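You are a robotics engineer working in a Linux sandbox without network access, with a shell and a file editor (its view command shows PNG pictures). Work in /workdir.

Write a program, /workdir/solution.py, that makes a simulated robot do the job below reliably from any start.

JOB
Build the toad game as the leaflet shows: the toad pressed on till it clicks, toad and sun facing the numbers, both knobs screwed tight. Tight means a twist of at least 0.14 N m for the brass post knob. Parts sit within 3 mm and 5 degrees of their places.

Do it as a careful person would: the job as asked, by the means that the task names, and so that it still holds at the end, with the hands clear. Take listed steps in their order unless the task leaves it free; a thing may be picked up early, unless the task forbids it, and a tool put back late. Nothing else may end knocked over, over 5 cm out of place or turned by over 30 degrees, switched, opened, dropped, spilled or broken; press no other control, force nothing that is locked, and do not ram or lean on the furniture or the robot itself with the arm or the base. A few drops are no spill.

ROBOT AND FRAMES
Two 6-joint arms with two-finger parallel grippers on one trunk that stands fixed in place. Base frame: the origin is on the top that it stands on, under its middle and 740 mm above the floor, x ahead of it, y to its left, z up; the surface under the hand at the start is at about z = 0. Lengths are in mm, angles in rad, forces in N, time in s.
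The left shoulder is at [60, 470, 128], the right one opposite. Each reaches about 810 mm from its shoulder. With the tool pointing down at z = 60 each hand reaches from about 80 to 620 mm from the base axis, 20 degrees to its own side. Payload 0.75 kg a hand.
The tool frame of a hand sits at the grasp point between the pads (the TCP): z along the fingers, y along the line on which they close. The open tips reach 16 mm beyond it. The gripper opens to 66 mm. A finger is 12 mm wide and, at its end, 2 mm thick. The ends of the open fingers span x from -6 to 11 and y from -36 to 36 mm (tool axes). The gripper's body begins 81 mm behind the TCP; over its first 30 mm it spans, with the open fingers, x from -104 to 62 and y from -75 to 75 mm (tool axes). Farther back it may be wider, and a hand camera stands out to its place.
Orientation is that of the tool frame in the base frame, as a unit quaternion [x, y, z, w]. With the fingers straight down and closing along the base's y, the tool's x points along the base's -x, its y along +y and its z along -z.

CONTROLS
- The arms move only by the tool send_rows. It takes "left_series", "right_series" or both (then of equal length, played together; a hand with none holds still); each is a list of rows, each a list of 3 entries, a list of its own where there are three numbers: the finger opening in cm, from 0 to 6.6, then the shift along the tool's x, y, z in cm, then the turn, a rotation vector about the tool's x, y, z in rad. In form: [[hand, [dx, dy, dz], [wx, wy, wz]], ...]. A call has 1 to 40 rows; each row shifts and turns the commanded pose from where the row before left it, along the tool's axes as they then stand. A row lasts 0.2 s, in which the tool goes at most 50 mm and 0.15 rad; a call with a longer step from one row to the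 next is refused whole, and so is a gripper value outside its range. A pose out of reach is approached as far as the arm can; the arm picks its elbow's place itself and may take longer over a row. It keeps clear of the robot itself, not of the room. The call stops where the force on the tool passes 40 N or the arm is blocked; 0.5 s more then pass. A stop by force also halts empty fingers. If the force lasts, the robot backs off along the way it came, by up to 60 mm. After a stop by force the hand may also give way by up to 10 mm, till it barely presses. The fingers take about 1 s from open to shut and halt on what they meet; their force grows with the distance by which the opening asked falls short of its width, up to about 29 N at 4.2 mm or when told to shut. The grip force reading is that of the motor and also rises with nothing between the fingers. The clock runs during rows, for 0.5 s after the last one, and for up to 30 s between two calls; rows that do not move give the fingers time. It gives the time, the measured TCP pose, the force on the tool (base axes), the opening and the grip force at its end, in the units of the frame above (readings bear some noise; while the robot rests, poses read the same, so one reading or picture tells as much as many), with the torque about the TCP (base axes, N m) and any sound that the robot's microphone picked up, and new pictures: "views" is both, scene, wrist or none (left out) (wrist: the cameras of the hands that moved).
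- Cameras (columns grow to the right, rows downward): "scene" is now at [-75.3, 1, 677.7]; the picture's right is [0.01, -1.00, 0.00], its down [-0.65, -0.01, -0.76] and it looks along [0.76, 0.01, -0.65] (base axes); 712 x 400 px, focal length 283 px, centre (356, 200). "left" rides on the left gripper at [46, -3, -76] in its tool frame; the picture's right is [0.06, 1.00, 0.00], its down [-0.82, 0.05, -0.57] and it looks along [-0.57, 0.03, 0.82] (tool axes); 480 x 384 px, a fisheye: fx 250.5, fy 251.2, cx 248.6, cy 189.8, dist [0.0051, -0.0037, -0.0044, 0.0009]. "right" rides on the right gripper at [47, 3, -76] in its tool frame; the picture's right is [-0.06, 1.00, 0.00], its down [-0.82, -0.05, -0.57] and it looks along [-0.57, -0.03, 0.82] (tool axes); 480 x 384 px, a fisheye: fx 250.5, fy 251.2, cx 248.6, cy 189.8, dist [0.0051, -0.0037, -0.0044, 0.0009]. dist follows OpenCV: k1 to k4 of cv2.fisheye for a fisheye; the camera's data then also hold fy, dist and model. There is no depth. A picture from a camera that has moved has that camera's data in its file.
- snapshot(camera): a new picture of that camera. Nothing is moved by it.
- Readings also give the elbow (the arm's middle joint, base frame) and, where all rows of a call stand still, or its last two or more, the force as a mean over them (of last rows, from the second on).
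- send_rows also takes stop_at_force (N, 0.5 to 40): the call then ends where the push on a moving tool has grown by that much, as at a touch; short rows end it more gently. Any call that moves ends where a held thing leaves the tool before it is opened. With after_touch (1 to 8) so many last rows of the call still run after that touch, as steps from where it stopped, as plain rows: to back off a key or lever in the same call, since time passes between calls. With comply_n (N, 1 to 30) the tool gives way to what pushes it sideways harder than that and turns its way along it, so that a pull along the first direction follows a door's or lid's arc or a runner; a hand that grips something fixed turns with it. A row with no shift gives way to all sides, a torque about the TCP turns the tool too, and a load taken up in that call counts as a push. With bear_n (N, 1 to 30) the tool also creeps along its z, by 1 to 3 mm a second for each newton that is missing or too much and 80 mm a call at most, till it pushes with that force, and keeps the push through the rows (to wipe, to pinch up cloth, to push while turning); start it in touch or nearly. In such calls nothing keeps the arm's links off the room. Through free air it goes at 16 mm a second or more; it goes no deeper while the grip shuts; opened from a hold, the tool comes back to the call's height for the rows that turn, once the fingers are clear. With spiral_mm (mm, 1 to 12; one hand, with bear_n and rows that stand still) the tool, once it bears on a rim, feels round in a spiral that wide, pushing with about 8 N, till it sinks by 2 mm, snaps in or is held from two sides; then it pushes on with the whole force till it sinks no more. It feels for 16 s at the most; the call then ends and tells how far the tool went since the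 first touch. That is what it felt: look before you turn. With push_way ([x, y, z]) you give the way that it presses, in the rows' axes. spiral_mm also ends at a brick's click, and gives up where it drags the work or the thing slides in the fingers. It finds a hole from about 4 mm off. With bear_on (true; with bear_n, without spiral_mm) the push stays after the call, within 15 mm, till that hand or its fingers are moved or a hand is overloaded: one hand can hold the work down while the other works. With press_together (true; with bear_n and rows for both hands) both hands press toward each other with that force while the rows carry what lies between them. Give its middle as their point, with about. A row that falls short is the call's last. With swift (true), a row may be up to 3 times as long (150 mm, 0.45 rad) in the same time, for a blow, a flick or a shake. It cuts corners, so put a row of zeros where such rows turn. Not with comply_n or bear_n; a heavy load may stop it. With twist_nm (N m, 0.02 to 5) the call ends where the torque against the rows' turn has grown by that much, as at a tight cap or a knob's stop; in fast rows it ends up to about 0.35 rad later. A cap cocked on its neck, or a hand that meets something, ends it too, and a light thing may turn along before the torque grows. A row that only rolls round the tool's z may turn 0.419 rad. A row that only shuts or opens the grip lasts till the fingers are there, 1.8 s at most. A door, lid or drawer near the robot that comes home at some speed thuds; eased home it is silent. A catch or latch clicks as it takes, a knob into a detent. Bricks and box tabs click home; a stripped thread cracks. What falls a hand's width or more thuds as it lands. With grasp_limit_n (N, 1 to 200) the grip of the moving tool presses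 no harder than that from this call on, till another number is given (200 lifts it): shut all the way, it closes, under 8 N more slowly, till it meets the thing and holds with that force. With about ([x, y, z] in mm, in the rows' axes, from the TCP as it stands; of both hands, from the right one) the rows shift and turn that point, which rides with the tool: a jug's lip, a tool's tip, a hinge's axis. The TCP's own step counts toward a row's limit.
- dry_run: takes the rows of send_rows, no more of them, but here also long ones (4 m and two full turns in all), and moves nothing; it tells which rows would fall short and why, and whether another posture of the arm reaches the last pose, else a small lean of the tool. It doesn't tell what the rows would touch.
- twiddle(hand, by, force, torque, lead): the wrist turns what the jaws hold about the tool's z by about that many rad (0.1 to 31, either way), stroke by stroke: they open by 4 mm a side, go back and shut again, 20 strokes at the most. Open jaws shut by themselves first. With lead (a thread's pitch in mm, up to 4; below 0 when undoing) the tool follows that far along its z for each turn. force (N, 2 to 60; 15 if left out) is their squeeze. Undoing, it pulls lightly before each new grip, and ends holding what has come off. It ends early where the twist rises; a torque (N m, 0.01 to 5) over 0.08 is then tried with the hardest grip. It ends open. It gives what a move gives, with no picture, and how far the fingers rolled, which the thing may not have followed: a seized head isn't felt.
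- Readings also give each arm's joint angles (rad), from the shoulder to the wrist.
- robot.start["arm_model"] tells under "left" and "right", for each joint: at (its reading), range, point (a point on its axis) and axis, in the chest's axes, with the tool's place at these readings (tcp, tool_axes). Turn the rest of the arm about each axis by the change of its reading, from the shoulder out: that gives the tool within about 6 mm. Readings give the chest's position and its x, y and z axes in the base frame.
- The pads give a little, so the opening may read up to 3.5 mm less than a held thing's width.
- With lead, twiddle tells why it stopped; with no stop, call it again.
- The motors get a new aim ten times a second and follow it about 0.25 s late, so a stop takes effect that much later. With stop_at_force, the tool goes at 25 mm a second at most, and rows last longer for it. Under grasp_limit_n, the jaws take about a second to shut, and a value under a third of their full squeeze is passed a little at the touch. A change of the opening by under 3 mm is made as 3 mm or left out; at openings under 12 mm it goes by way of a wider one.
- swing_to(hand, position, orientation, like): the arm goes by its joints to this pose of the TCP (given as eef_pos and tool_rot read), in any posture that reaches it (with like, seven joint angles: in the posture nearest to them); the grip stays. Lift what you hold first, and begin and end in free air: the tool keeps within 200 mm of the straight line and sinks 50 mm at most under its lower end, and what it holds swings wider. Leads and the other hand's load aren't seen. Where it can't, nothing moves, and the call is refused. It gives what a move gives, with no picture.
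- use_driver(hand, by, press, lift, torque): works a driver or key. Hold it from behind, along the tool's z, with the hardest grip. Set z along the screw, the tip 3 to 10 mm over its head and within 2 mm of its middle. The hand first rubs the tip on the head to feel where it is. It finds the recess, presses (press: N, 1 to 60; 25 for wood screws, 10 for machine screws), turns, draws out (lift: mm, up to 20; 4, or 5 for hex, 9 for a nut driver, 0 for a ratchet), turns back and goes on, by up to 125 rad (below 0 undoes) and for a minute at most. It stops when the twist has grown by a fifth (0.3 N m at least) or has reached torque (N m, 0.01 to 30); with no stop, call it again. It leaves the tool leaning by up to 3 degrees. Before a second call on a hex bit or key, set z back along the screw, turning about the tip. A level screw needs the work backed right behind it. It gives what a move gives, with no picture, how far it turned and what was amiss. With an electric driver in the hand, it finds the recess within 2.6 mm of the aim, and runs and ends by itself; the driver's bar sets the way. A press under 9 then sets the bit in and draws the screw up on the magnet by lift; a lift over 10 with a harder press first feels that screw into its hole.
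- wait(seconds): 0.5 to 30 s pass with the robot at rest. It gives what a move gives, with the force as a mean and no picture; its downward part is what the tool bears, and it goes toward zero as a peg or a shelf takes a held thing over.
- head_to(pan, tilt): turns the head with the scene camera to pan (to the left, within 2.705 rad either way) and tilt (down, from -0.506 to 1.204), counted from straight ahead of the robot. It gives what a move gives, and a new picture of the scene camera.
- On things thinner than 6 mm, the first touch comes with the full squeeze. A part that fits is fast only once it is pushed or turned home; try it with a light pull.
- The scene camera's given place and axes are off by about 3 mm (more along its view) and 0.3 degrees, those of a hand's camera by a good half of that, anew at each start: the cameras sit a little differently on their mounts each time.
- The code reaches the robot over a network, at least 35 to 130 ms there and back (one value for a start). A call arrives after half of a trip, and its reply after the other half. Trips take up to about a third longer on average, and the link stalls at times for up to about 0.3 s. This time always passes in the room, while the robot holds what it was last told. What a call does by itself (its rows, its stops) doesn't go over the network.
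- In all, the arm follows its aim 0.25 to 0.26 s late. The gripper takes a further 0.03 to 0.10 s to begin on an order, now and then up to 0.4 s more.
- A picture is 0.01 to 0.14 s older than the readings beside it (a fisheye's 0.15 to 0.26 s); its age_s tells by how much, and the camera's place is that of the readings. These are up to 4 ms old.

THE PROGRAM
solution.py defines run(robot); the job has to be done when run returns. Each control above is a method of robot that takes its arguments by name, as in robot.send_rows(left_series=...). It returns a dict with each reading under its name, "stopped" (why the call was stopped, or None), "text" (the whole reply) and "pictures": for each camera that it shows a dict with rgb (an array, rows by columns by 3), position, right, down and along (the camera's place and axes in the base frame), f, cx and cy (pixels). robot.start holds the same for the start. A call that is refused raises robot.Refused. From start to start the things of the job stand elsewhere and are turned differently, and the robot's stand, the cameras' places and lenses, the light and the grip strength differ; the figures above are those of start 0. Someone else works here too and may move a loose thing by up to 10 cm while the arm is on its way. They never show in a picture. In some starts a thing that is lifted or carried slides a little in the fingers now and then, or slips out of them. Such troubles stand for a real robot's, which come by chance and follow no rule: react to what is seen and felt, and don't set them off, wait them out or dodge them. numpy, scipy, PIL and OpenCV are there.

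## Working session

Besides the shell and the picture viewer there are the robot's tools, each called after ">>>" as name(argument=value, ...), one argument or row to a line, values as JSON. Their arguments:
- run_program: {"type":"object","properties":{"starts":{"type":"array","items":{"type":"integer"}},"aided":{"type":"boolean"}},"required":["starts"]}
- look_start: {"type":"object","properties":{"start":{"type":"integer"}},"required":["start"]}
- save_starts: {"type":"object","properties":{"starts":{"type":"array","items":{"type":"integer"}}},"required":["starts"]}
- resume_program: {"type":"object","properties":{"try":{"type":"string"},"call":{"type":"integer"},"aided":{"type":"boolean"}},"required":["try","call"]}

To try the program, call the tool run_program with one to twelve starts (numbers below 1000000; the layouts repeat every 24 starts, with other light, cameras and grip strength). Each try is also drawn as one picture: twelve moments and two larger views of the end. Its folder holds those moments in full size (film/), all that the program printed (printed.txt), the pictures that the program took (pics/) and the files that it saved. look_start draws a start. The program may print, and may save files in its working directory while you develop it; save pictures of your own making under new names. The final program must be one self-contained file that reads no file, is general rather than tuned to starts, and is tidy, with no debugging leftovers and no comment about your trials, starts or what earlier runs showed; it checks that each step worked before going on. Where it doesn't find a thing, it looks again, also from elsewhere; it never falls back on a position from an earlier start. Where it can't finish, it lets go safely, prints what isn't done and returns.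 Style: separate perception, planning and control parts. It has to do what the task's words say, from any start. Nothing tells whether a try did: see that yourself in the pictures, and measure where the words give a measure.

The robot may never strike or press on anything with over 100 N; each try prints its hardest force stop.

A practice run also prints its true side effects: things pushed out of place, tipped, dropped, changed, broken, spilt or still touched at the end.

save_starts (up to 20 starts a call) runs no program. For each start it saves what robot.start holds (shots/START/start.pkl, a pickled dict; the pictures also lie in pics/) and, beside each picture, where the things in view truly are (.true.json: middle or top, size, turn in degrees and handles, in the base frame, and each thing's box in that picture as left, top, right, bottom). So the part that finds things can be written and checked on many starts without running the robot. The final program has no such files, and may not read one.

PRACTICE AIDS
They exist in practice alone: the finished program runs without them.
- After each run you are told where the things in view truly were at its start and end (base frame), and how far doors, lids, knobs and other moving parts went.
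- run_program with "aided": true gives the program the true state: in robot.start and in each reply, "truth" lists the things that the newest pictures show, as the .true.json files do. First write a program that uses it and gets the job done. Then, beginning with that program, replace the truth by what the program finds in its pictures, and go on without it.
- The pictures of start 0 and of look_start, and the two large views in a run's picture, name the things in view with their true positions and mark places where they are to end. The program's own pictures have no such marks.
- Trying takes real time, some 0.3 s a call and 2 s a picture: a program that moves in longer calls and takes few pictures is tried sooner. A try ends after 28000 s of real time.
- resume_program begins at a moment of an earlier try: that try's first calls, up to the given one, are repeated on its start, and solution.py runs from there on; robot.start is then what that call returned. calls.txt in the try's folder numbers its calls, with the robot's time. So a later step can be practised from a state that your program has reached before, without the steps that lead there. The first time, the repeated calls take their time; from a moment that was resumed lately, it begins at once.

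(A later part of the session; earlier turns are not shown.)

```bash
cd /workdir; ls; wc -l src/*; ls runs | tail -8
```

```text
pics
runs
shots
solution.py
src
start0
tools
view
   300 src/a_geometry.py
   206 src/b_models.py
   381 src/c_vision.py
   344 src/d_scene.py
   149 src/e_kinematics.py
   234 src/f_planner.py
   249 src/g_routes.py
   313 src/h_station.py
   491 src/i_skills.py
   122 src/j_job.py
  2789 total
046_start122
047_start122
048_start122
049_start122
049_start129
050_start153
051_start154
051_start160
```

```bash
cd /workdir; cat src/h_station.py
```

```text
# =============================================================================
# CONTROL: the arms and cameras
# =============================================================================
class Arm:
    """One arm: its readings, what is believed of its true pose, and what it holds.

    The true pose follows from the read joint angles, their constant errors, and a drift that holds
    near the posture in which it was last seen. Postures are true joint angles.
    """
    # In rad: for each 100 mm of the hand's lever about a joint, and the least friction.
    SAG, DRAG, FRICTION = 1e-3 * np.array([(0, 4.1, 2.0, 9.0, 4.0, 0), (0, 2.6, 2.0, 0, 0, 0), (2.6, 4.0, 3.0, 2.0, 2.2, 2.5)])
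    DRIFT_MM, DRIFT_DEG, DRIFT_REACH, DRIFT_SHARED = 2.0, 0.5, 350.0, 45.0

    def __init__(self, side, start):
        self.side = side
        self.linkage = Linkage(np.add(start["chest position"], start["arm_model"][side]["point"][1]))
        self.errors = [Link(np.eye(4)) for _ in JOINT_AXES]
        self.picture, self.commanded, self.adrift = Picture(start["pictures"][side]), self.reported(start), True
        self.nominal_mount = inv(self.commanded) @ self.picture.reported
        self.mount, self.drift = Link(self.nominal_mount), Link(np.eye(4))
        self.bias, self.ways = np.zeros(6), np.zeros(6)
        self.read, self.drift_origin, self.anchor = np.zeros(6), np.zeros(6), (np.zeros(6), np.eye(4))
        self.asked, self.load, self.tare, self._blinds = OPEN, None, np.eye(4), {}
        self.note(start)
        self.sight_fingers()

    def sight_fingers(self):
        """Finds the camera's true place on the hand from the fingers' edges in its picture."""
        fingers = Item(Shape(finger_solids(self.opening), 1.5), [])
        matches = fit([(View(self.picture, [self.mount], [fingers]), fingers)], {self.mount: (2.5, 0.2)}, (11, 8, 5.6, *COARSE_FIT))
        self.mount.set(self.mount.T if support(matches) > 0.55 else self.nominal_mount)

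    def reported(self, reply):
        return pose(Rotation.from_quat(reply[self.side + "_tool_rot"]).as_matrix(), reply[self.side + "_eef_pos"])

    def note(self, reply):
        self.opening, self.force = reply[self.side + "_grip_width"], np.array(reply[self.side + "_force"])
        self.reading = self.reported(reply)
        self.twist = -self.reading[:3, 2] @ reply[self.side + "_ft_torque"]
        self.note_pose(self.reading @ self.tare)

    def note_picture(self, picture):
        """The camera's place is given more finely than the tool's, so later readings are counted from it."""
        self.tare = inv(self.reading) @ picture.reported @ inv(self.nominal_mount)
        self.note_pose(self.reading @ self.tare)

    def note_pose(self, T):
        read = self.linkage.joints(T, limited=False)
        if joint_distance(read, self.read) < 0.15:
            return
        drift, self.read = self.drift_at(read + self.offsets), read
        if joint_distance(self.posture, self.drift_origin) > self.DRIFT_SHARED:
            self.drift, self.drift_origin = Link(drift), self.posture
        joints = [Link(length @ turn(axis, angle)) for length, axis, angle in zip(self.linkage.lengths, JOINT_AXES, self.linkage.signs * read)]
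        self.chain = [*itertools.chain(*zip(joints, self.errors)), Link(shift(z=HAND)), self.drift]

    @property
    def offsets(self):
        return self.linkage.signs * [rotvec(link.T) @ axis for link, axis in zip(self.errors, JOINT_AXES)]

    @property
    def posture(self):
        return self.read + self.offsets

    @property
    def T(self):
        return chain_pose(self.chain)

    def _kept(self, posture):
        return math.exp(-(joint_distance(posture, self.anchor[0]) / self.DRIFT_REACH) ** 2)

    def drift_at(self, posture):
        if self.drift.covariance.any():
            self.anchor = (self.posture, self.drift.T)
        return blend(np.eye(4), self.anchor[1], self._kept(posture))

    @property
    def free(self):
        doubt = math.sqrt(1 - 0.85 * self._kept(self.posture) ** 2) if not self.drift.covariance.any() else 1.0
        return {self.drift: (self.DRIFT_MM * doubt, self.DRIFT_DEG * doubt)}

    def posture_for(self, T):
        """The posture that brings the tool truly to a pose."""
        rough = self.linkage.joints(T, limited=False)
        return self.linkage.joints(T @ inv(self.drift_at(rough)), limited=False)

    def miss(self, T):
        """How far the pads are from where a pose of the tool has them; or the foot of a load, whose height counts less."""
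        if self.load is None:
            return max(norm(apply(self.T, PAD) - apply(T, PAD)), 60 * gap_between(self.T, T)[1])
        marks = apply(self.load.in_hand, self.load.shape.marks)
        return np.abs((apply(self.T, marks) - apply(T, marks)) * (1, 1, 0.35)).max()

    def figure(self, without=()):
        opening = max(self.opening, self.asked)
        if self.load is None or self.load in without:
            return Figure(self.linkage, opening)
        return Figure(self.linkage, opening, self.load.shape, self.load.in_hand)

    def items(self):
        hand = hand_shape(2 * round(self.opening / 2))
        return [Item(UPPER_ARM_SHAPE, self.chain[:4]), Item(FOREARM_SHAPE, self.chain[:6]), Item(hand, self.chain)]

    def blind(self):
        """Where the fingers stand in the picture of the hand's camera."""
        key = round(self.opening)
        if key not in self._blinds:
            fingers = Item(Shape(finger_solids(key), 8.0), [])
            depth = View(self.picture, [self.mount]).depth_map([fingers], step=2)
            self._blinds[key] = cv2.dilate(np.isfinite(depth).astype(np.uint8), np.ones((9, 9), np.uint8))
        return self._blinds[key]

    def lags(self, postures):
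        """How far gravity draws each joint beyond its command, and how far friction holds it back."""
        frames = self.linkage.frames(postures)
        hand = frames[5][..., :3, 3] + 70 * frames[5][..., :3, 2]
        levers = self.linkage.signs * np.stack([np.sum(np.cross(EZ, hand - T[..., :3, 3]) * (T[..., :3, :3] @ axis), axis=-1)
                                                for T, axis in zip(frames, JOINT_AXES)], axis=-1) / 100
        return self.SAG * levers + self.bias, np.maximum(self.DRAG * np.abs(levers), self.FRICTION)

    @property
    def slack(self):
        """The joint angles to command so that the arm stays where it is without strain."""
        return self.read - self.lags(self.read)[0]

    def commands(self, postures):
        """The poses to command so that the joints, which lag by their friction, pass through these postures."""
        lag = self.read - self.linkage.joints(self.commanded, limited=False)
        rest, self.ways, course = self.read, np.zeros(6), []
        for goal, sag, friction in zip(postures - self.offsets, *self.lags(postures)):
            moving = np.abs(goal - rest) * JOINT_WEIGHT > 0.15
            self.ways = np.where(moving, np.sign(goal - rest), self.ways)
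            lag = np.where(moving, sag - self.ways * friction, lag)
            rest = np.where(moving, goal, rest)
            course.append(rest - lag)
        return self.linkage.tool(np.array(course))

    def learn(self, goal):
        """Corrects the joints' lags by how far a free move has missed its goal."""
        self.bias = self.bias + 0.25 * np.clip(self.posture - goal, -0.012, 0.012) * np.abs(self.ways)

    def unlearn(self):
        """Keeps only so much of that correction as holds in any posture."""
        self.bias = np.clip(self.bias, -0.006, 0.006)


def eased(effort):
    """The shares of a move that are done after each row, for a move that would take so many rows at full pace."""
    count = max(1, math.floor(effort))
    while True:
        k = np.arange(count)
        speeds = np.minimum(1, np.minimum(k + 1, count - k) / 3)
        if speeds.sum() >= effort:
            return np.cumsum(speeds) / speeds.sum()
        count += 1


class Station:
    """The robot: it plays motions and takes views."""
    MM_PER_RAD, CALM_S, BLOCKED_MM = 290.0, 0.5, 4.0

    def __init__(self, robot, scene):
        self.robot, self.scene = robot, scene
        self.arms = [Arm(side, robot.start) for side in ("left", "right")]
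        self.head, self.whites, self.swaying, self.sounds = Link(np.eye(4)), {}, False, ""

    def order(self, control, **arguments):
        """Calls a control of the robot and notes its readings."""
        try:
            reply = getattr(self.robot, control)(**arguments)
        except self.robot.Refused as refusal:
            raise Trouble(f"the robot refused {control}: {refusal}") from None
        self.swaying = True
        self.sounds += "".join(line for line in reply["text"].splitlines() if line.startswith("heard"))
        for arm in self.arms:
            arm.note(reply)
        return reply

    def check_loads(self):
        """Notices when the fingers have lost what they held."""
        for arm in self.arms:
            thing = arm.load
            if thing is not None and thing.held and thing.carrier.arm is arm and arm.opening < 0.4 * thing.carrier.width:
                self.scene.forget(thing)
                arm.load = None
                raise Trouble(f"the {thing.kind} slipped out of the {arm.side} hand")

    def look(self, arm=None):
        """A view through a hand's camera, or through the scene camera."""
        camera = "scene" if arm is None else arm.side
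        if self.swaying or any(other.load for other in self.arms):
            self.order("wait", seconds=self.CALM_S)
            self.swaying = False
            self.check_loads()
        picture = Picture(self.robot.snapshot(camera=camera)["pictures"][camera])
        if arm is not None:
            arm.note_picture(picture)
        items = [thing.as_now() for thing in self.scene.things]
        items += [item for other in self.arms if other is not arm for item in other.items()]
        if arm is None:
            view = View(picture, [Link(picture.reported), Link(self.head.T)], items)
            view.free = {view.chain[1]: (1.0, 0.1)}
        else:
            view = View(picture, arm.chain + [arm.mount], items, arm.blind(), arm.free)
            if not arm.drift.covariance.any():
                self.scene.align(view, arm.drift)
        picture.white = self.whites.get(camera, picture.white)
        self.scene.balance(view)
        self.whites[camera] = picture.white
        return view

    def play(self, courses, **options):
        """Commands the arms through poses, one a row if they are near enough; returns why they stopped short, if they did."""
        def steps(arm, poses):
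            return np.round([step_between(A, B) for A, B in zip([arm.commanded, *poses], poses)], 9)

        def rows_needed(step):
            return int(max(norm(step[:3]) / 49, norm(step[3:]) / (0.147 if step[:5].any() else 0.415))) + 1

        counts = np.max([[rows_needed(step) for step in steps(arm, course)] for arm, course in courses.items()], axis=0)
        series = {arm: steps(arm, [blend(A, B, (k + 1) / count) for A, B, count in zip([arm.commanded, *course], course, counts)
                                   for k in range(count)]) for arm, course in courses.items()}
        for first in range(0, counts.sum(), 40):
            rows = {arm.side + "_series": [[arm.asked / 10, (step[:3] / 10).tolist(), step[3:].tolist()] for step in rows[first:first + 40]]
                    for arm, rows in series.items()}
            reply = self.order("send_rows", **rows, **options)
            if reply["stopped"]:
                break
        for arm, course in courses.items():
            arm.commanded, arm.adrift = (arm.reported(reply), True) if reply["stopped"] else (course[-1], arm.adrift)
        self.check_loads()
        return reply["stopped"]

    def roll(self, arm, angle, pace, **options):
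        """Turns a hand about its own axis, at a pace in rad a row; returns why it stopped short, if it did."""
        angles = np.linspace(0, angle, math.ceil(abs(angle) / pace) + 1)[1:]
        return self.play({arm: arm.commanded @ turn(EZ, angles)}, **options)

    def swing(self, arm, T):
        """Commands an arm by its joints to a near pose, which it follows more exactly than a row."""
        like = np.insert(arm.linkage.joints(T, limited=False), 2, 0)
        reply = self.order("swing_to", hand=arm.side, position=T[:3, 3].tolist(), like=like.tolist(),
                           orientation=Rotation.from_matrix(T[:3, :3]).as_quat().tolist())
        arm.commanded, arm.adrift = (arm.reported(reply), True) if reply["stopped"] else (T, False)
        return reply["stopped"]

    def creep(self, courses):
        """Like play, but one pose after the other by the joints, as far as the robot allows that."""
        for arm, course in courses.items():
            for T in course:
                try:
                    stopped = self.swing(arm, T)
                except Trouble:
                    stopped = self.play({arm: [T]})
                self.check_loads()
                if stopped:
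                    return stopped
        return None

    def recentre(self, arm):
        """Makes the commanded pose known again, at one in which the arm stays without strain."""
        arm.adrift = False
        self.swing(arm, arm.linkage.tool(arm.slack))

    def follow(self, paths, pace=32.0, free=True, exact=False):
        """Moves the arms along closely spaced postures, at a pace in mm a row; returns why they stopped short."""
        efforts = []
        for arm, path in paths.items():
            tools = arm.linkage.tool(path)
            angles = Rotation.from_matrix((inv(tools[:-1]) @ tools[1:])[:, :3, :3]).magnitude()
            efforts += [np.linalg.norm(np.diff(tools[:, :3, 3], axis=0), axis=1), angles * self.MM_PER_RAD]
        marks = np.r_[0, np.cumsum(np.max(efforts, axis=0) + 1e-6)] / pace
        times = eased(marks[-1]) * marks[-1]
        courses = {arm: arm.commands(np.array([np.interp(times, marks, joint) for joint in path.T]).T) for arm, path in paths.items()}
        stopped = self.creep(courses) if exact else self.play(courses)
        for arm, path in paths.items() if free and not stopped else ():
            arm.learn(path[-1])
        return stopped

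    def line(self, arm, T):
        """Postures along which the tool goes straight from where it is to a pose."""
        distance, angle = gap_between(arm.T, T)
        start, goal = arm.linkage.tool(arm.posture), arm.linkage.tool(arm.posture_for(T))
        shares = np.linspace(0, 1, 2 + int(max(distance, angle * self.MM_PER_RAD) / 5))
        return arm.linkage.joints(np.array([blend(start, goal, share) for share in shares]), limited=False)

    def settle(self, arm, T, tolerance, tries):
        """Brings the tool straight to a pose, and corrects till it is there; returns by how much it misses."""
        for _ in range(tries):
            if arm.miss(T) < tolerance:
                break
            if self.follow({arm: self.line(arm, T)}, pace=16.0, exact=gap_between(arm.T, T)[0] < 7):
                raise Trouble(f"the {arm.side} hand met something")
        if arm.miss(T) > self.BLOCKED_MM:
            arm.unlearn()
        return arm.miss(T)

    def relax(self, arm):
        """Takes the strain off a hand that presses on something, without moving it."""
        if arm.adrift:
            self.recentre(arm)
        else:
            self.play({arm: [arm.linkage.tool(arm.slack)]})

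    def bear(self, arm, force, rows=10, **options):
        """Pushes straight down with a force."""
        self.play({arm: [arm.commanded] * rows}, bear_n=force, push_way=(-arm.T[2, :3]).tolist(), **options)
        arm.adrift = True

    def set_fingers(self, arms, opening):
        for arm in arms:
            arm.asked = opening
        self.play({arm: [arm.commanded] for arm in arms})
```

```bash
cd /workdir; sed -n 1,260p src/i_skills.py
```

```text
# =============================================================================
# CONTROL: skills, which join planning, motion and looking
# =============================================================================
class Skills:
    """The moves that all skills build on."""

    def __init__(self, station, planner):
        self.station, self.planner, self.scene, self.arms = station, planner, station.scene, station.arms

    def travel(self, arm, goal, make_room=True):
        """Takes an arm to a posture by a free path; the other arm is parked if it is in the way."""
        if arm.adrift:
            self.station.recentre(arm)
        path = self.planner.path(arm, goal)
        if path is None and make_room:
            self.park(self.planner.other(arm))
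            path = self.planner.path(arm, goal)
        if path is None:
            raise Trouble(f"the {arm.side} arm finds no free path")
        if joint_distance(arm.posture, goal) > 150:
            arm.unlearn()
        if self.station.follow({arm: np.vstack([joint_line(a, b) for a, b in zip(path, path[1:])])}):
            raise Trouble(f"the {arm.side} arm was stopped on its way")

    def park(self, arm):
        rest = arm.linkage.joints(shift(300, arm.linkage.shoulder[1], 240) @ turn(EY, math.pi))
        if joint_distance(rest, arm.posture) > 30:
            self.travel(arm, rest, make_room=False)

    def make_room(self, arm, poses, gap):
        """Parks the other arm if it is empty and nearer than a gap to where this one is to go."""
        other = self.planner.other(arm)
        if other.load is None and self.planner.elbow_room(arm, poses) < gap:
            self.park(other)

    def approach(self, arm, T, *later):
        """Takes a hand to a pose from which it will go straight on to later ones."""
        self.make_room(arm, later, 16)
        self.travel(arm, arm.posture_for(T))

    def glide_to(self, arm, T, pace=16.0):
        self.make_room(arm, [T], min(5, self.planner.elbow_room(arm, [arm.T]) - 1))
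        if self.station.follow({arm: self.station.line(arm, T)}, pace):
            raise Trouble(f"the {arm.side} hand met something")

    def open_wide(self, arm):
        """Takes the fingers of an empty hand out of its camera's way."""
        if arm.load is None and arm.asked < OPEN and self.planner.obstacles(arm).clearance(Figure(arm.linkage, OPEN), arm.posture)[0] > 4:
            self.station.set_fingers([arm], OPEN)

    def look_at(self, arm, thing, target, views, later=()):
        """Adds a view of a thing, from a new side of a point, to earlier ones, if the arm gets there."""
        self.open_wide(arm)
        posture = self.planner.watch_post(arm, thing, target, views, later)
        if posture is not None:
            self.travel(arm, posture, make_room=not thing.held)
            views.append(self.station.look(arm))
            self.scene.refine(views, COARSE_FIT)

    def let_go(self, arm, spot=None):
        """Opens a hand and draws it back; its load stays on a spot, or with the other hand."""
        thing, arm.load = arm.load, None
        if spot is not None:
            thing.pass_to(spot.base, LEANING)
        self.station.relax(arm)
        self.station.set_fingers([arm], min(max(arm.asked, arm.opening + 14 * (arm.asked == 0)), OPEN))
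        self.glide_to(arm, arm.T @ shift(z=-BACK_OFF))

    def withdraw(self, arm):
        """Takes a hand out from among the things, after something has gone wrong."""
        if arm.load is not None:
            self.station.relax(arm)
            if self.planner.obstacles().clearance(arm.figure(), arm.posture)[0] < 8:
                self.glide_to(arm, moved(arm.T, self.planner.rise(arm) * EZ), pace=8.0)
        elif arm.asked == 0 or self.planner.obstacles(arm).clearance(arm.figure(), arm.posture)[0] < 12:
            self.let_go(arm)


class Scout(Skills):
    """Finds the things."""
    HEAD_TILT = 0.93

    def survey(self):
        """Finds the large things, learns the robot's own errors from them, and looks for the small ones; returns all parts."""
        views = self.calibrate(self.overview())
        parts = self.scene.all("deck", *RACKS)
        for kinds in (("toad", "wheel", "knob", "knob"), ("bridge", "bridge")):
            area, things = HAUNTS[kinds[0]], [Thing(kind) for kind in kinds]
            near = [view for view in views if view.shows_well(self.scene.spots(*area, 20)).mean() > 0.2]
            for thing in self.seek(things, area, near):
                thing.put(shift(*np.mean(area, axis=1)))
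            parts += things
        return parts

    def overview(self):
        """Finds the large things in a view of the scene camera; if that fails, with the arms aside and the head turned otherwise."""
        for pan, tilt in ((0.0, 0.0), (0.0, -0.08), (0.12, 0.05), (-0.12, 0.05)):
            self.station.order("head_to", pan=pan, tilt=self.HEAD_TILT + tilt)
            view = self.station.look()
            try:
                self.scene.find_large_things(view)
                return view
            except Trouble as trouble:
                print(f"Trouble: {trouble}.")
            for arm in self.arms:
                self.travel(arm, arm.linkage.joints(shift(250, arm.linkage.shoulder[1], 340) @ turn(EY, math.pi)))
        raise Trouble("the large things were not found")

    def calibrate(self, overview):
        """Finds the errors of the joint readings and of the cameras' places from views of the large things."""
        views, cabinet = [overview], self.scene.one("cabinet")
        loose = {thing.link: FLAT for thing in self.scene.all(*FURNITURE)}
        loose[overview.chain[1]] = (4.0, 0.4)
        for arm, tray in zip(self.arms, self.scene.all("board tray") + self.scene.all("deck")):
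            loose.update({link: (1e-3, 3 * axis + 1e-4) for link, axis in zip(arm.errors, JOINT_AXES)})
            loose[arm.mount] = (0.45, 0.2)
            visited = []
            for landmark in (cabinet, cabinet, cabinet, tray, tray):
                visited.append(self.planner.viewpoint(arm, [landmark], (250, 300), 48, unlike=visited, tries=12))
                self.travel(arm, visited[-1])
                view = self.station.look(arm)
                view.free = {arm.drift: (arm.DRIFT_MM, arm.DRIFT_DEG)}
                arm.drift.set(np.eye(4))
                if self.scene.orient(view, landmark, arm.drift, 9 if len(visited) < 4 else 5) > 0.6:
                    views.append(view)
                    if landmark is cabinet:
                        self.scene.locate(cabinet, views[1:], combos(cabinet.T, turns(EZ, 180)), SETTLED, keep=2)
                    self.scene.refine(views, COARSE_FIT[2:], loose)
            if sum(arm.mount in view.chain for view in views) < 3:
                raise Trouble(f"the {arm.side} hand's camera does not show the things as expected")
        self.station.head.set(overview.chain[1].T)
        return views

    def seek(self, things, area, views=(), fallen=False, looks=4):
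        """Looks over an area, from more and more places, till some things are found; returns those that are not."""
        views, missing, unseen = list(views), list(things), self.scene.spots(*area, 20)
        for _ in range(looks):
            for view in views:
                unseen = unseen[~view.shows_well(unseen)]
            unseen = unseen if len(unseen) > 5 else self.scene.spots(*area, 20)
            arm = self.arms[int(unseen[:, 1].mean() < 0)]
            posture = self.planner.outlook(arm, unseen)
            if posture is None or not missing:
                break
            self.open_wide(arm)
            self.travel(arm, posture)
            views.append(self.station.look(arm))
            self.scene.refine(views[-1:], COARSE_FIT)
            missing = [thing for thing in missing if not self.discover(thing, area, views, fallen)]
        return missing

    def discover(self, thing, area, views, fallen):
        """Searches views for a thing; one that may lie anyhow has to show in a close view too."""
        found = self.scene.search(thing, views, self.scene.spots(*area, 5), fallen)
        if found and fallen:
            try:
                self.look_at(self.arms[int(thing.middle[1] < 0)], thing, thing.middle, views)
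            finally:
                self.scene.forget(thing)
            found = self.scene.search(thing, views, self.scene.spots(*area, 5), fallen)
        return found

    def find_again(self, thing):
        """Looks for a lost thing round the place where it was last, and then all over the table."""
        near = np.clip(thing.middle[:2, None] + (-130, 130), TABLE[:, :1], TABLE[:, 1:])
        tiles = itertools.product(*(zip(cuts, cuts[1:]) for cuts in (np.linspace(*TABLE[0], 3), np.linspace(*TABLE[1], 5))))
        areas = [near, *sorted(tiles, key=lambda tile: norm(np.mean(tile, axis=1) - thing.middle[:2]))]
        for k, area in enumerate(areas):
            if not self.seek([thing], area, [] if thing.kind in SMALL else [self.station.look()], True, 2 if k else 4):
                return
        raise Trouble(f"the {thing.kind} was not found")

    def check_table(self):
        """Makes sure that the large things stand where they are thought to, and finds those again that do not."""
        def doubtful(view):
            self.scene.refine([view], COARSE_FIT)
            return [thing for thing in self.scene.all(*FURNITURE, "leaflet") if self.scene.evidence([view], thing)[0] < 0.5]

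        if doubtful(self.station.look()):
            for arm in self.arms:
                self.park(arm)
            view = self.station.look()
            for thing in doubtful(view):
                if not self.scene.find_near(thing, view) and thing.kind == "cabinet":
                    raise Trouble("the cabinet was lost from sight")


class Hauler(Skills):
    """Slides the cabinet over the table."""

    def drag(self, track, grips):
        """Slides the cabinet along a track by two of its posts."""
        station, cabinet = self.station, self.scene.one("cabinet")
        hands = list(zip(self.arms, grips))
        station.set_fingers(self.arms, POST_OPENING)
        for arm, grip in hands:
            self.travel(arm, arm.posture_for(moved(cabinet.T @ grip, POST_RISE * EZ)))
        views = [station.look(arm) for arm in self.arms]
        self.scene.refine(views, COARSE_FIT)
        if self.scene.evidence(views, cabinet)[0] < 0.55:
            return
        for rise in (POST_RISE - 5, POST_RISE - 15, 0):
            goals = {arm: arm.posture_for(moved(cabinet.T @ grip, rise * EZ)) for arm, grip in hands}
            stopped = station.follow({arm: np.linspace(arm.posture, goal, 8) for arm, goal in goals.items()}, 12)
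            if stopped or rise == 0 and any(gap_between(arm.linkage.tool(goal), arm.linkage.tool(arm.posture))[0] > 8 for arm, goal in goals.items()):
                raise Trouble("a hand met the cabinet")
        station.set_fingers(self.arms, 0)
        if all(17 < arm.opening < 30 for arm in self.arms):
            holds = [inv(track[0]) @ arm.linkage.tool(arm.posture) for arm in self.arms]
            station.follow({arm: arm.linkage.joints(track @ hold, limited=False) for arm, hold in zip(self.arms, holds)}, 16, free=False)
            ends = [arm.linkage.tool(arm.posture) @ inv(hold) for arm, hold in zip(self.arms, holds)]
            middle = blend(*ends, 0.5)
            cabinet.put(flat(*middle[:2, 3], yaw_of(middle)))
        station.set_fingers(self.arms, POST_OPENING)
        station.follow({arm: np.linspace(arm.posture, arm.posture_for(moved(arm.T, POST_RISE * EZ)), 8) for arm in self.arms}, 16)

    def place_cabinet(self, goal):
        """Slides the cabinet to a pose, in as many pulls as that takes."""
        cabinet = self.scene.one("cabinet")
        for _ in range(7):
            distance, angle = gap_between(cabinet.T, goal)
            if distance < 9 and angle < 4 * DEG:
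                return
            self.drag(*self.planner.next_pull(goal))
            view = self.station.look()
            if not self.scene.find_near(cabinet, view):
                raise Trouble("the cabinet was lost from sight")
            self.scene.refine([view], COARSE_FIT, {thing.link: FLAT for thing in self.scene.all(*FURNITURE)})
        raise Trouble("the cabinet did not come to its place")


class Fitter(Skills):
    """Takes the parts and builds them in."""
    ASIDES = np.array([(0, 0, 0)] * 2 + [(side * x, side * y, 0) for x, y in ((0, 0.9), (0.9, 0.4), (0, 1.8), (1.8, -0.4)) for side in SIGNS])

    def check_sight(self, thing, views):
        """Fits a thing, and what is round it, to new views; it must show about where it is thought to be."""
        self.scene.refine(views, COARSE_FIT)
        if thing.held and self.scene.evidence(views, thing)[0] < 0.75:
            self.scene.find_in_hand(thing, views)
            self.scene.refine(views)
        edges, colours = self.scene.evidence(views, thing)
        return edges > 0.5 and edges + 0.5 * colours > 0.72

    def miss(self, thing, what):
        """The trouble with a thing that was not there to be taken; one that lies about counts as lost."""
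        if not thing.held:
            self.scene.forget(thing)
        return Trouble(f"the {thing.kind} {what}")

    def take(self, thing, hold):
        """Closes a hand on a thing, looking at it twice on the way in."""
        arm, grasp, station, views = hold.arm, hold.grasp, self.station, []
        station.set_fingers([arm], grasp.gape)
        self.approach(arm, thing.T @ grasp.pose @ shift(z=-BACK_OFF), thing.T @ grasp.pose)
        for back in (22, 0):
            views.append(station.look(arm))
            if not self.check_sight(thing, views) or not self.scene.evidence(views[-1:], thing)[0] > 0.4:
                raise self.miss(thing, "is not where it was")
            miss = station.settle(arm, thing.T @ grasp.pose @ shift(z=-back), tolerance=1.5 if back else 0.8, tries=1 if back else 4)
```

```bash
cd /workdir; sed -n 260,500p src/i_skills.py; cat src/j_job.py
```

```text
            miss = station.settle(arm, thing.T @ grasp.pose @ shift(z=-back), tolerance=1.5 if back else 0.8, tries=1 if back else 4)
        if miss > station.BLOCKED_MM:
            thing.failed_grasps.append(grasp.pose)
            raise Trouble(f"the hand did not get round the {thing.kind}")
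        station.set_fingers([arm], 0)
        if not 0.7 * grasp.width - 1.2 < arm.opening < grasp.width + 7:
            thing.failed_grasps.append(grasp.pose)
            station.set_fingers([arm], max(grasp.gape, min(arm.opening + 8, OPEN)))
            self.let_go(arm)
            raise self.miss(thing, "was not gripped")
        aside = (arm.T @ shift(y=apply(inv(arm.T) @ thing.T @ grasp.pose, PAD)[1]))[:3, 3] - arm.T[:3, 3]
        thing.put(moved(thing.T, -aside))
        thing.pass_to(Grip(arm), FAST)
        thing.carrier.square_up(thing)
        arm.load = thing

    def lift(self, arm):
        """Raises a hand straight up, till what it holds is clear of everything."""
        self.glide_to(arm, moved(arm.T, self.planner.rise(arm) * EZ))
        self.check_sight(arm.load, [self.station.look(arm)])

    def lower(self, thing, T, pace=4.0):
        """Lets a held thing down slowly, to where it may touch."""
        arm = thing.carrier.arm
        thing.carrier.renew()
        if self.station.follow({arm: self.station.line(arm, T)}, pace, free=False, exact=True):
            raise Trouble(f"the {thing.kind} was stopped on its way down")

    def check_room(self, thing, spot):
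        """Makes sure that the hand can still bring a thing, as it now sits in the fingers, down on a spot."""
        if not self.planner.has_room(thing.carrier.arm, spot.tool(thing, 0)):
            raise Trouble(f"the {thing.kind} sits askew in the hand")

    def rest(self, thing, ground):
        """Sets a held thing down."""
        arm = thing.carrier.arm
        self.approach(arm, ground.tool(thing, LIFT), ground.tool(thing, 0))
        self.observe(thing, ground, LIFT, count=1)
        self.check_room(thing, ground)
        self.station.settle(arm, ground.tool(thing, 8), tolerance=1.5, tries=2)
        self.lower(thing, ground.tool(thing, -2.5))
        self.let_go(arm, ground)
        thing.put(moved(ground.T, (thing.middle - apply(ground.T, thing.shape.centre)) * (1, 1, 0)))
        self.scene.set_down(thing)

    def hand_over(self, thing, T, taker):
        giver = thing.carrier.arm
        self.travel(giver, giver.posture_for(T @ inv(thing.in_hand)))
        self.take(thing, taker)
        self.let_go(giver)

    def observe(self, thing, spot, height, count=2):
        """Views of a held thing over its place: through its own hand's camera, and through the other's from so many sides."""
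        arm = thing.carrier.arm
        views = [self.station.look(arm)]
        self.check_sight(thing, views)
        later = [arm.posture_for(spot.tool(thing, 0) @ shift(z=-back)) for back in (0, BACK_OFF)]
        for _ in range(count):
            self.look_at(self.planner.other(arm), thing, apply(spot.T, height * EZ), views, later)
        if not self.check_sight(thing, views):
            raise Trouble(f"the {thing.kind} has shifted in the hand")
        if spot.base is not None and self.scene.evidence(views, spot.base)[0] < 0.45:
            raise Trouble(f"the {spot.base.kind} is not where it was")
        return views

    def watch(self, thing, earlier=()):
        """Looks through both hands' cameras, and fits what shows to these and to earlier views; returns the views that hold."""
        views = [self.station.look(arm) for arm in self.arms]
        self.scene.refine([*earlier, *views], COARSE_FIT[1:])
        if not thing.held or self.scene.evidence(views, thing)[0] > 0.48:
            return [*earlier, *views]
        if not self.check_sight(thing, views):
            raise Trouble(f"the {thing.kind} has shifted in the hand")
        return views

    def aim(self, thing, spot, height, views, aside):
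        """Brings a held thing to a height over its place, as the cameras see it; returns the views so far."""
        for _ in range(4):
            self.check_room(thing, spot)
            self.station.settle(thing.carrier.arm, spot.tool(thing, height, aside), tolerance=0.55, tries=6)
            views = self.watch(thing, views)
            if np.abs(spot.misses(thing)[:, :2] - aside[:2]).max() < 0.9:
                break
        return views

    def pass_lip(self, thing, spot, lip, views):
        """Lowers a held thing past a height at which it may catch; where it does, it is raised and aimed anew."""
        arm = thing.carrier.arm
        for aside in self.ASIDES:
            views = self.aim(thing, spot, lip + 3, views, aside)
            self.lower(thing, spot.tool(thing, lip - 7, aside))
            views = self.watch(thing)
            if spot.misses(thing)[:, 2].max() < lip - 3.5:
                return views
            self.glide_to(arm, spot.tool(thing, lip + 6), pace=8.0)
        raise Trouble(f"the {thing.kind} does not go in")

    def insert(self, thing, spot, lips):
        """Brings a held thing into its place, past the heights at which it may catch."""
        arm = thing.carrier.arm
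        self.approach(arm, spot.tool(thing, lips[0] + 15), spot.tool(thing, 0))
        self.station.settle(arm, spot.tool(thing, lips[0] + 15), tolerance=1.5, tries=3)
        views = self.observe(thing, spot, lips[0] + 5)
        for lip in lips:
            views = self.pass_lip(thing, spot, lip, views)
        self.lower(thing, spot.tool(thing, 3.0 if thing.kind == "knob" else -2.5), pace=6.0)

    def check_seat(self, thing, spot):
        """Looks whether a part that was let go sits in its place; it is then taken as built in."""
        views = self.watch(thing)
        self.scene.locate(thing, views, np.array([thing.T, spot.T]), LEANING, keep=2)
        if not self.check_sight(thing, views):
            raise self.miss(thing, "is not where it was let go")
        if not spot.seats(thing):
            raise Trouble(f"the {thing.kind} does not sit in its place")
        thing.pin(Spot(spot.base, thing.T) if thing.kind == "wheel" else spot)

    def fetch(self, thing, step, place, bearer=None):
        """Gets a part, by whatever legs that takes, into a hand that can put it into a place, or into a bearer's; returns the spot."""
        base, last_way = self.scene.one(step.base), None
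        for _ in range(12):
            route = Router(self.planner, thing, base.T @ place, step.lips[0]).route(last_way)
            if not thing.held:
                self.take(thing, route.hold)
                self.lift(route.hold.arm)
                continue
            if route.way == "fit" or route.way == "rest" and route.hold.arm is bearer:
                return Spot(base, route.target)
            if route.way == "rest":
                self.rest(thing, Spot(self.scene.ground(route.target[None, :3, 3])[1][0], route.target))
            else:
                self.hand_over(thing, route.target, route.taker)
            last_way = route.way
        raise Trouble(f"the {thing.kind} did not get into a hand that can fit it")


class Fastener(Skills):
    """Presses the toad on and screws the knobs down."""
    KNOB_GAPE, KNOB_GRIP_Z, THREAD_Z, TIGHT_NM = 38.0, 20.5, 6.0, 0.21

    def clicked(self):
        return any(word in self.station.sounds for word in ("snap", "click"))

    def press_toad(self, toad):
        """Presses on the toad's back with the fingertips till it clicks."""
        station = self.station
        arm, tool = self.planner.press_post(toad)
        station.set_fingers([arm], 24)
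        self.approach(arm, toad.T @ shift(z=30) @ tool, toad.T @ tool)
        self.scene.refine([station.look(arm)], COARSE_FIT)
        station.settle(arm, toad.T @ tool, tolerance=1.0, tries=4)
        station.bear(arm, 30)
        for depth in (26, 34, 42):
            if not self.clicked():
                station.relax(arm)
                station.follow({arm: station.line(arm, moved(arm.T, -depth * EZ))}, 3.0, free=False)
        station.relax(arm)
        station.set_fingers([arm], 40)
        self.glide_to(arm, moved(arm.T, 35 * EZ))
        if not self.clicked():
            raise Trouble("the toad did not click")

    @staticmethod
    def thread(knob, spot, height):
        """Takes a knob as standing on its stud, at a height."""
        knob.pass_to(spot.base, THREADED)
        knob.put(spot.T @ shift(z=height))

    def start_knob(self, knob, spot):
        """Gives a knob, which is held on its stud, a first turn about the stud, and opens the hand."""
        arm = knob.carrier.arm
        angles = np.linspace(0, min(self.planner.roll_room(arm, knob, self.KNOB_GAPE)[1], 1.6), 12)
        axis = inv(arm.T) @ spot.T
        self.station.play({arm: arm.commanded @ axis @ turn(EZ, -angles[1:]) @ inv(axis)}, twist_nm=0.12)
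        arm.load = None
        self.thread(knob, spot, self.THREAD_Z)
        self.station.relax(arm)
        self.station.set_fingers([arm], self.KNOB_GAPE)

    def tighten(self, arm):
        """Turns on in small steps; returns whether the twist rose to that of a tight knob, and stayed there."""
        self.station.relax(arm)
        readings = 0
        for _ in range(10):
            self.station.roll(arm, 0.03, 0.03)
            readings = readings + 1 if arm.twist > self.TIGHT_NM else 0
            if readings == 2:
                return True
        return False

    def stroke(self, arm, knob, spot, gently):
        """Turns the open hand back, grips a knob anew and turns it on; returns whether it became tight."""
        station = self.station
        station.roll(arm, -self.planner.roll_room(arm, knob, self.KNOB_GAPE)[0], 0.41)
        views = [station.look(arm)]
        self.scene.refine(views, COARSE_FIT)
        if self.scene.evidence(views, knob)[0] < 0.4:
            self.scene.forget(knob)
            raise Trouble("the knob is not on its stud")
        height, down = spot.misses(knob)[0, 2], turn(EY, math.pi)
        station.settle(arm, knob.T @ flat(0, 0, yaw_of(inv(knob.T) @ arm.T @ down), self.KNOB_GRIP_Z) @ down, tolerance=1.2, tries=2)
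        station.set_fingers([arm], 0)
        if not 20 < arm.opening < 30:
            raise Trouble("the knob was not gripped")
        station.relax(arm)
        if height > self.THREAD_Z - 0.5:
            station.play({arm: [arm.commanded @ shift(z=3)]})
        room = self.planner.roll_room(arm, knob, self.KNOB_GAPE)[1] - 0.3
        stopped = station.roll(arm, *((0.4, 0.04) if gently else (room, 0.3 if height > 3 else 0.15)), twist_nm=0.12)
        tight = bool(stopped) and self.tighten(arm)
        station.relax(arm)
        station.set_fingers([arm], self.KNOB_GAPE)
        return tight and height < 2.8

    def screw(self, knob, spot):
        """Screws a knob that stands on its stud down, till it has proved tight in two grips running."""
        arm = self.arms[int(spot.T[1, 3] < self.scene.one("cabinet").T[1, 3])]
        self.park(self.planner.other(arm))
        if norm(apply(inv(knob.T), arm.T[:3, 3]) - self.KNOB_GRIP_Z * EZ) > 15:
            tools = combos(knob.T, shift(z=self.KNOB_GRIP_Z + BACK_OFF), turns(EZ, 30), turn(EY, math.pi))
            tool = tools[np.nanargmin(np.abs(arm.linkage.joints(tools)[:, 5]))]
            self.station.set_fingers([arm], self.KNOB_GAPE)
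            self.travel(arm, arm.posture_for(tool))
            self.scene.refine([self.station.look(arm)], COARSE_FIT)
            self.glide_to(arm, tool @ shift(z=BACK_OFF - 6))
        tight = False
        for _ in range(14):
            was_tight, tight = tight, self.stroke(arm, knob, spot, gently=tight)
            if was_tight and tight:
                knob.pin(spot)
                return self.let_go(arm)
        raise Trouble("the knob did not become tight")
# =============================================================================
# THE JOB
# =============================================================================
class Job:
    """The leaflet's steps in their order, each tried again when something goes wrong."""
    ATTEMPTS = 8

    def __init__(self, station, planner):
        self.scene, self.station, self.planner = station.scene, station, planner
        self.scout, self.hauler, self.fitter, self.fastener = (skills(station, planner) for skills in (Scout, Hauler, Fitter, Fastener))
        self.parts, self.site, self.unfastened = [], None, None
        self.open_places = {step.kind: list(step.places) for step in STEPS}

    def persist(self, action, *arguments):
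        """Tries an action till it works; after each trouble the hands are taken clear first."""
        for attempt in range(self.ATTEMPTS):
            try:
                for arm in sorted(self.station.arms, key=lambda arm: arm.load is not None) if attempt else ():
                    self.fitter.withdraw(arm)
                return action(*arguments)
            except Trouble as trouble:
                print(f"Trouble: {trouble}.")
        raise Trouble("there were too many troubles with one step")

    def survey(self):
        self.parts = self.scout.survey()
        self.site = self.planner.work_site()

    def set_cabinet(self):
        self.scout.check_table()
        self.hauler.place_cabinet(self.site)

    def choose(self, step):
        """The part and the place of a step that are easiest to bring together now."""
        def cost(pair):
            spot = Spot(base, base.T @ pair[1])
            return 0.0 if spot.seats(pair[0]) else Router(self.planner, pair[0], spot.T, step.lips[0]).cost()

        loose = [part for part in self.parts if part.kind == step.kind and not part.link.pinned]
        for part in loose:
            if part not in self.scene.things:
                self.scout.find_again(part)
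        base = self.scene.one(step.base)
        pairs = list(itertools.product([part for part in loose if part.held] or loose, self.open_places[step.kind]))
        return min(pairs, key=cost) if len(pairs) > 1 else pairs[0]

    def put_in(self, step):
        """Puts one more part of a step into its place, unless it has dropped in there, and lets go of it."""
        distance, angle = gap_between(self.scene.one("cabinet").T, self.site)
        if (distance > 25 or angle > 10 * DEG) and self.open_places["sun board"] and not any(arm.load for arm in self.station.arms):
            self.hauler.place_cabinet(self.site)
        part, place = self.choose(step)
        base, self.station.sounds = self.scene.one(step.base), ""
        spot = Spot(base, base.T @ place)
        if part.held or not spot.seats(part):
            spot = self.fitter.fetch(part, step, place)
            self.fitter.insert(part, spot, step.lips)
            if step.kind == "knob":
                self.fastener.start_knob(part, spot)
            else:
                self.fitter.let_go(part.carrier.arm, spot)
        if step.kind == "knob":
            self.fastener.thread(part, spot, spot.misses(part)[0, 2])
        else:
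            self.fitter.check_seat(part, spot)
        self.unfastened = part, spot, place

    def build_in(self, step):
        """Builds in one more part of a step; a part that is in its place already only has to be made fast."""
        self.scout.check_table()
        if self.unfastened is None or self.unfastened[0] not in self.scene.things:
            self.unfastened = None
            self.put_in(step)
        part, spot, place = self.unfastened
        if step.kind == "toad":
            self.fastener.press_toad(part)
        elif step.kind == "knob":
            self.fastener.screw(part, spot)
        self.open_places[step.kind] = [other for other in self.open_places[step.kind] if other is not place]
        self.unfastened = None

    def ferry(self, knob):
        """Takes a knob over the bare deck to the left arm's side, for later the boards stand in the way."""
        self.scout.check_table()
        if knob not in self.scene.things:
            self.scout.find_again(knob)
        self.fitter.fetch(knob, STEPS[-1], STEPS[-1].places[0], bearer=self.station.arms[0])
        self.fitter.rest(knob, self.planner.free_spot(knob.carrier.arm))

    def take_step(self, step):
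        if step.kind == "toad":
            knobs, shoulder = [part for part in self.parts if part.kind == "knob"], self.station.arms[1].linkage.shoulder
            self.persist(self.ferry, max(knobs, key=lambda knob: norm(knob.middle - shoulder)))
        while self.open_places[step.kind]:
            self.persist(self.build_in, step)

    def build(self):
        self.persist(self.survey)
        self.persist(self.set_cabinet)
        for step in STEPS:
            self.take_step(step)

    def clear_hands(self):
        """Sets down what is held, and takes both arms aside."""
        for arm in self.station.arms:
            self.fitter.withdraw(arm)
            if arm.load is not None:
                self.fitter.rest(arm.load, self.planner.free_spot(arm))
        for arm in self.station.arms:
            self.fitter.park(arm)


def run(robot):
    station = Station(robot, Scene())
    job = Job(station, Planner(station.scene, station.arms))
    for action in (job.build, functools.partial(job.persist, job.clear_hands)):
        try:
            action()
        except Trouble as trouble:
            print(f"Stopped: {trouble}.")
    undone = [f"{len(places)} x {kind}" for kind, places in job.open_places.items() if places]
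    print("Not done: " + ", ".join(undone) + "." if undone else "The toad game is built.")
```

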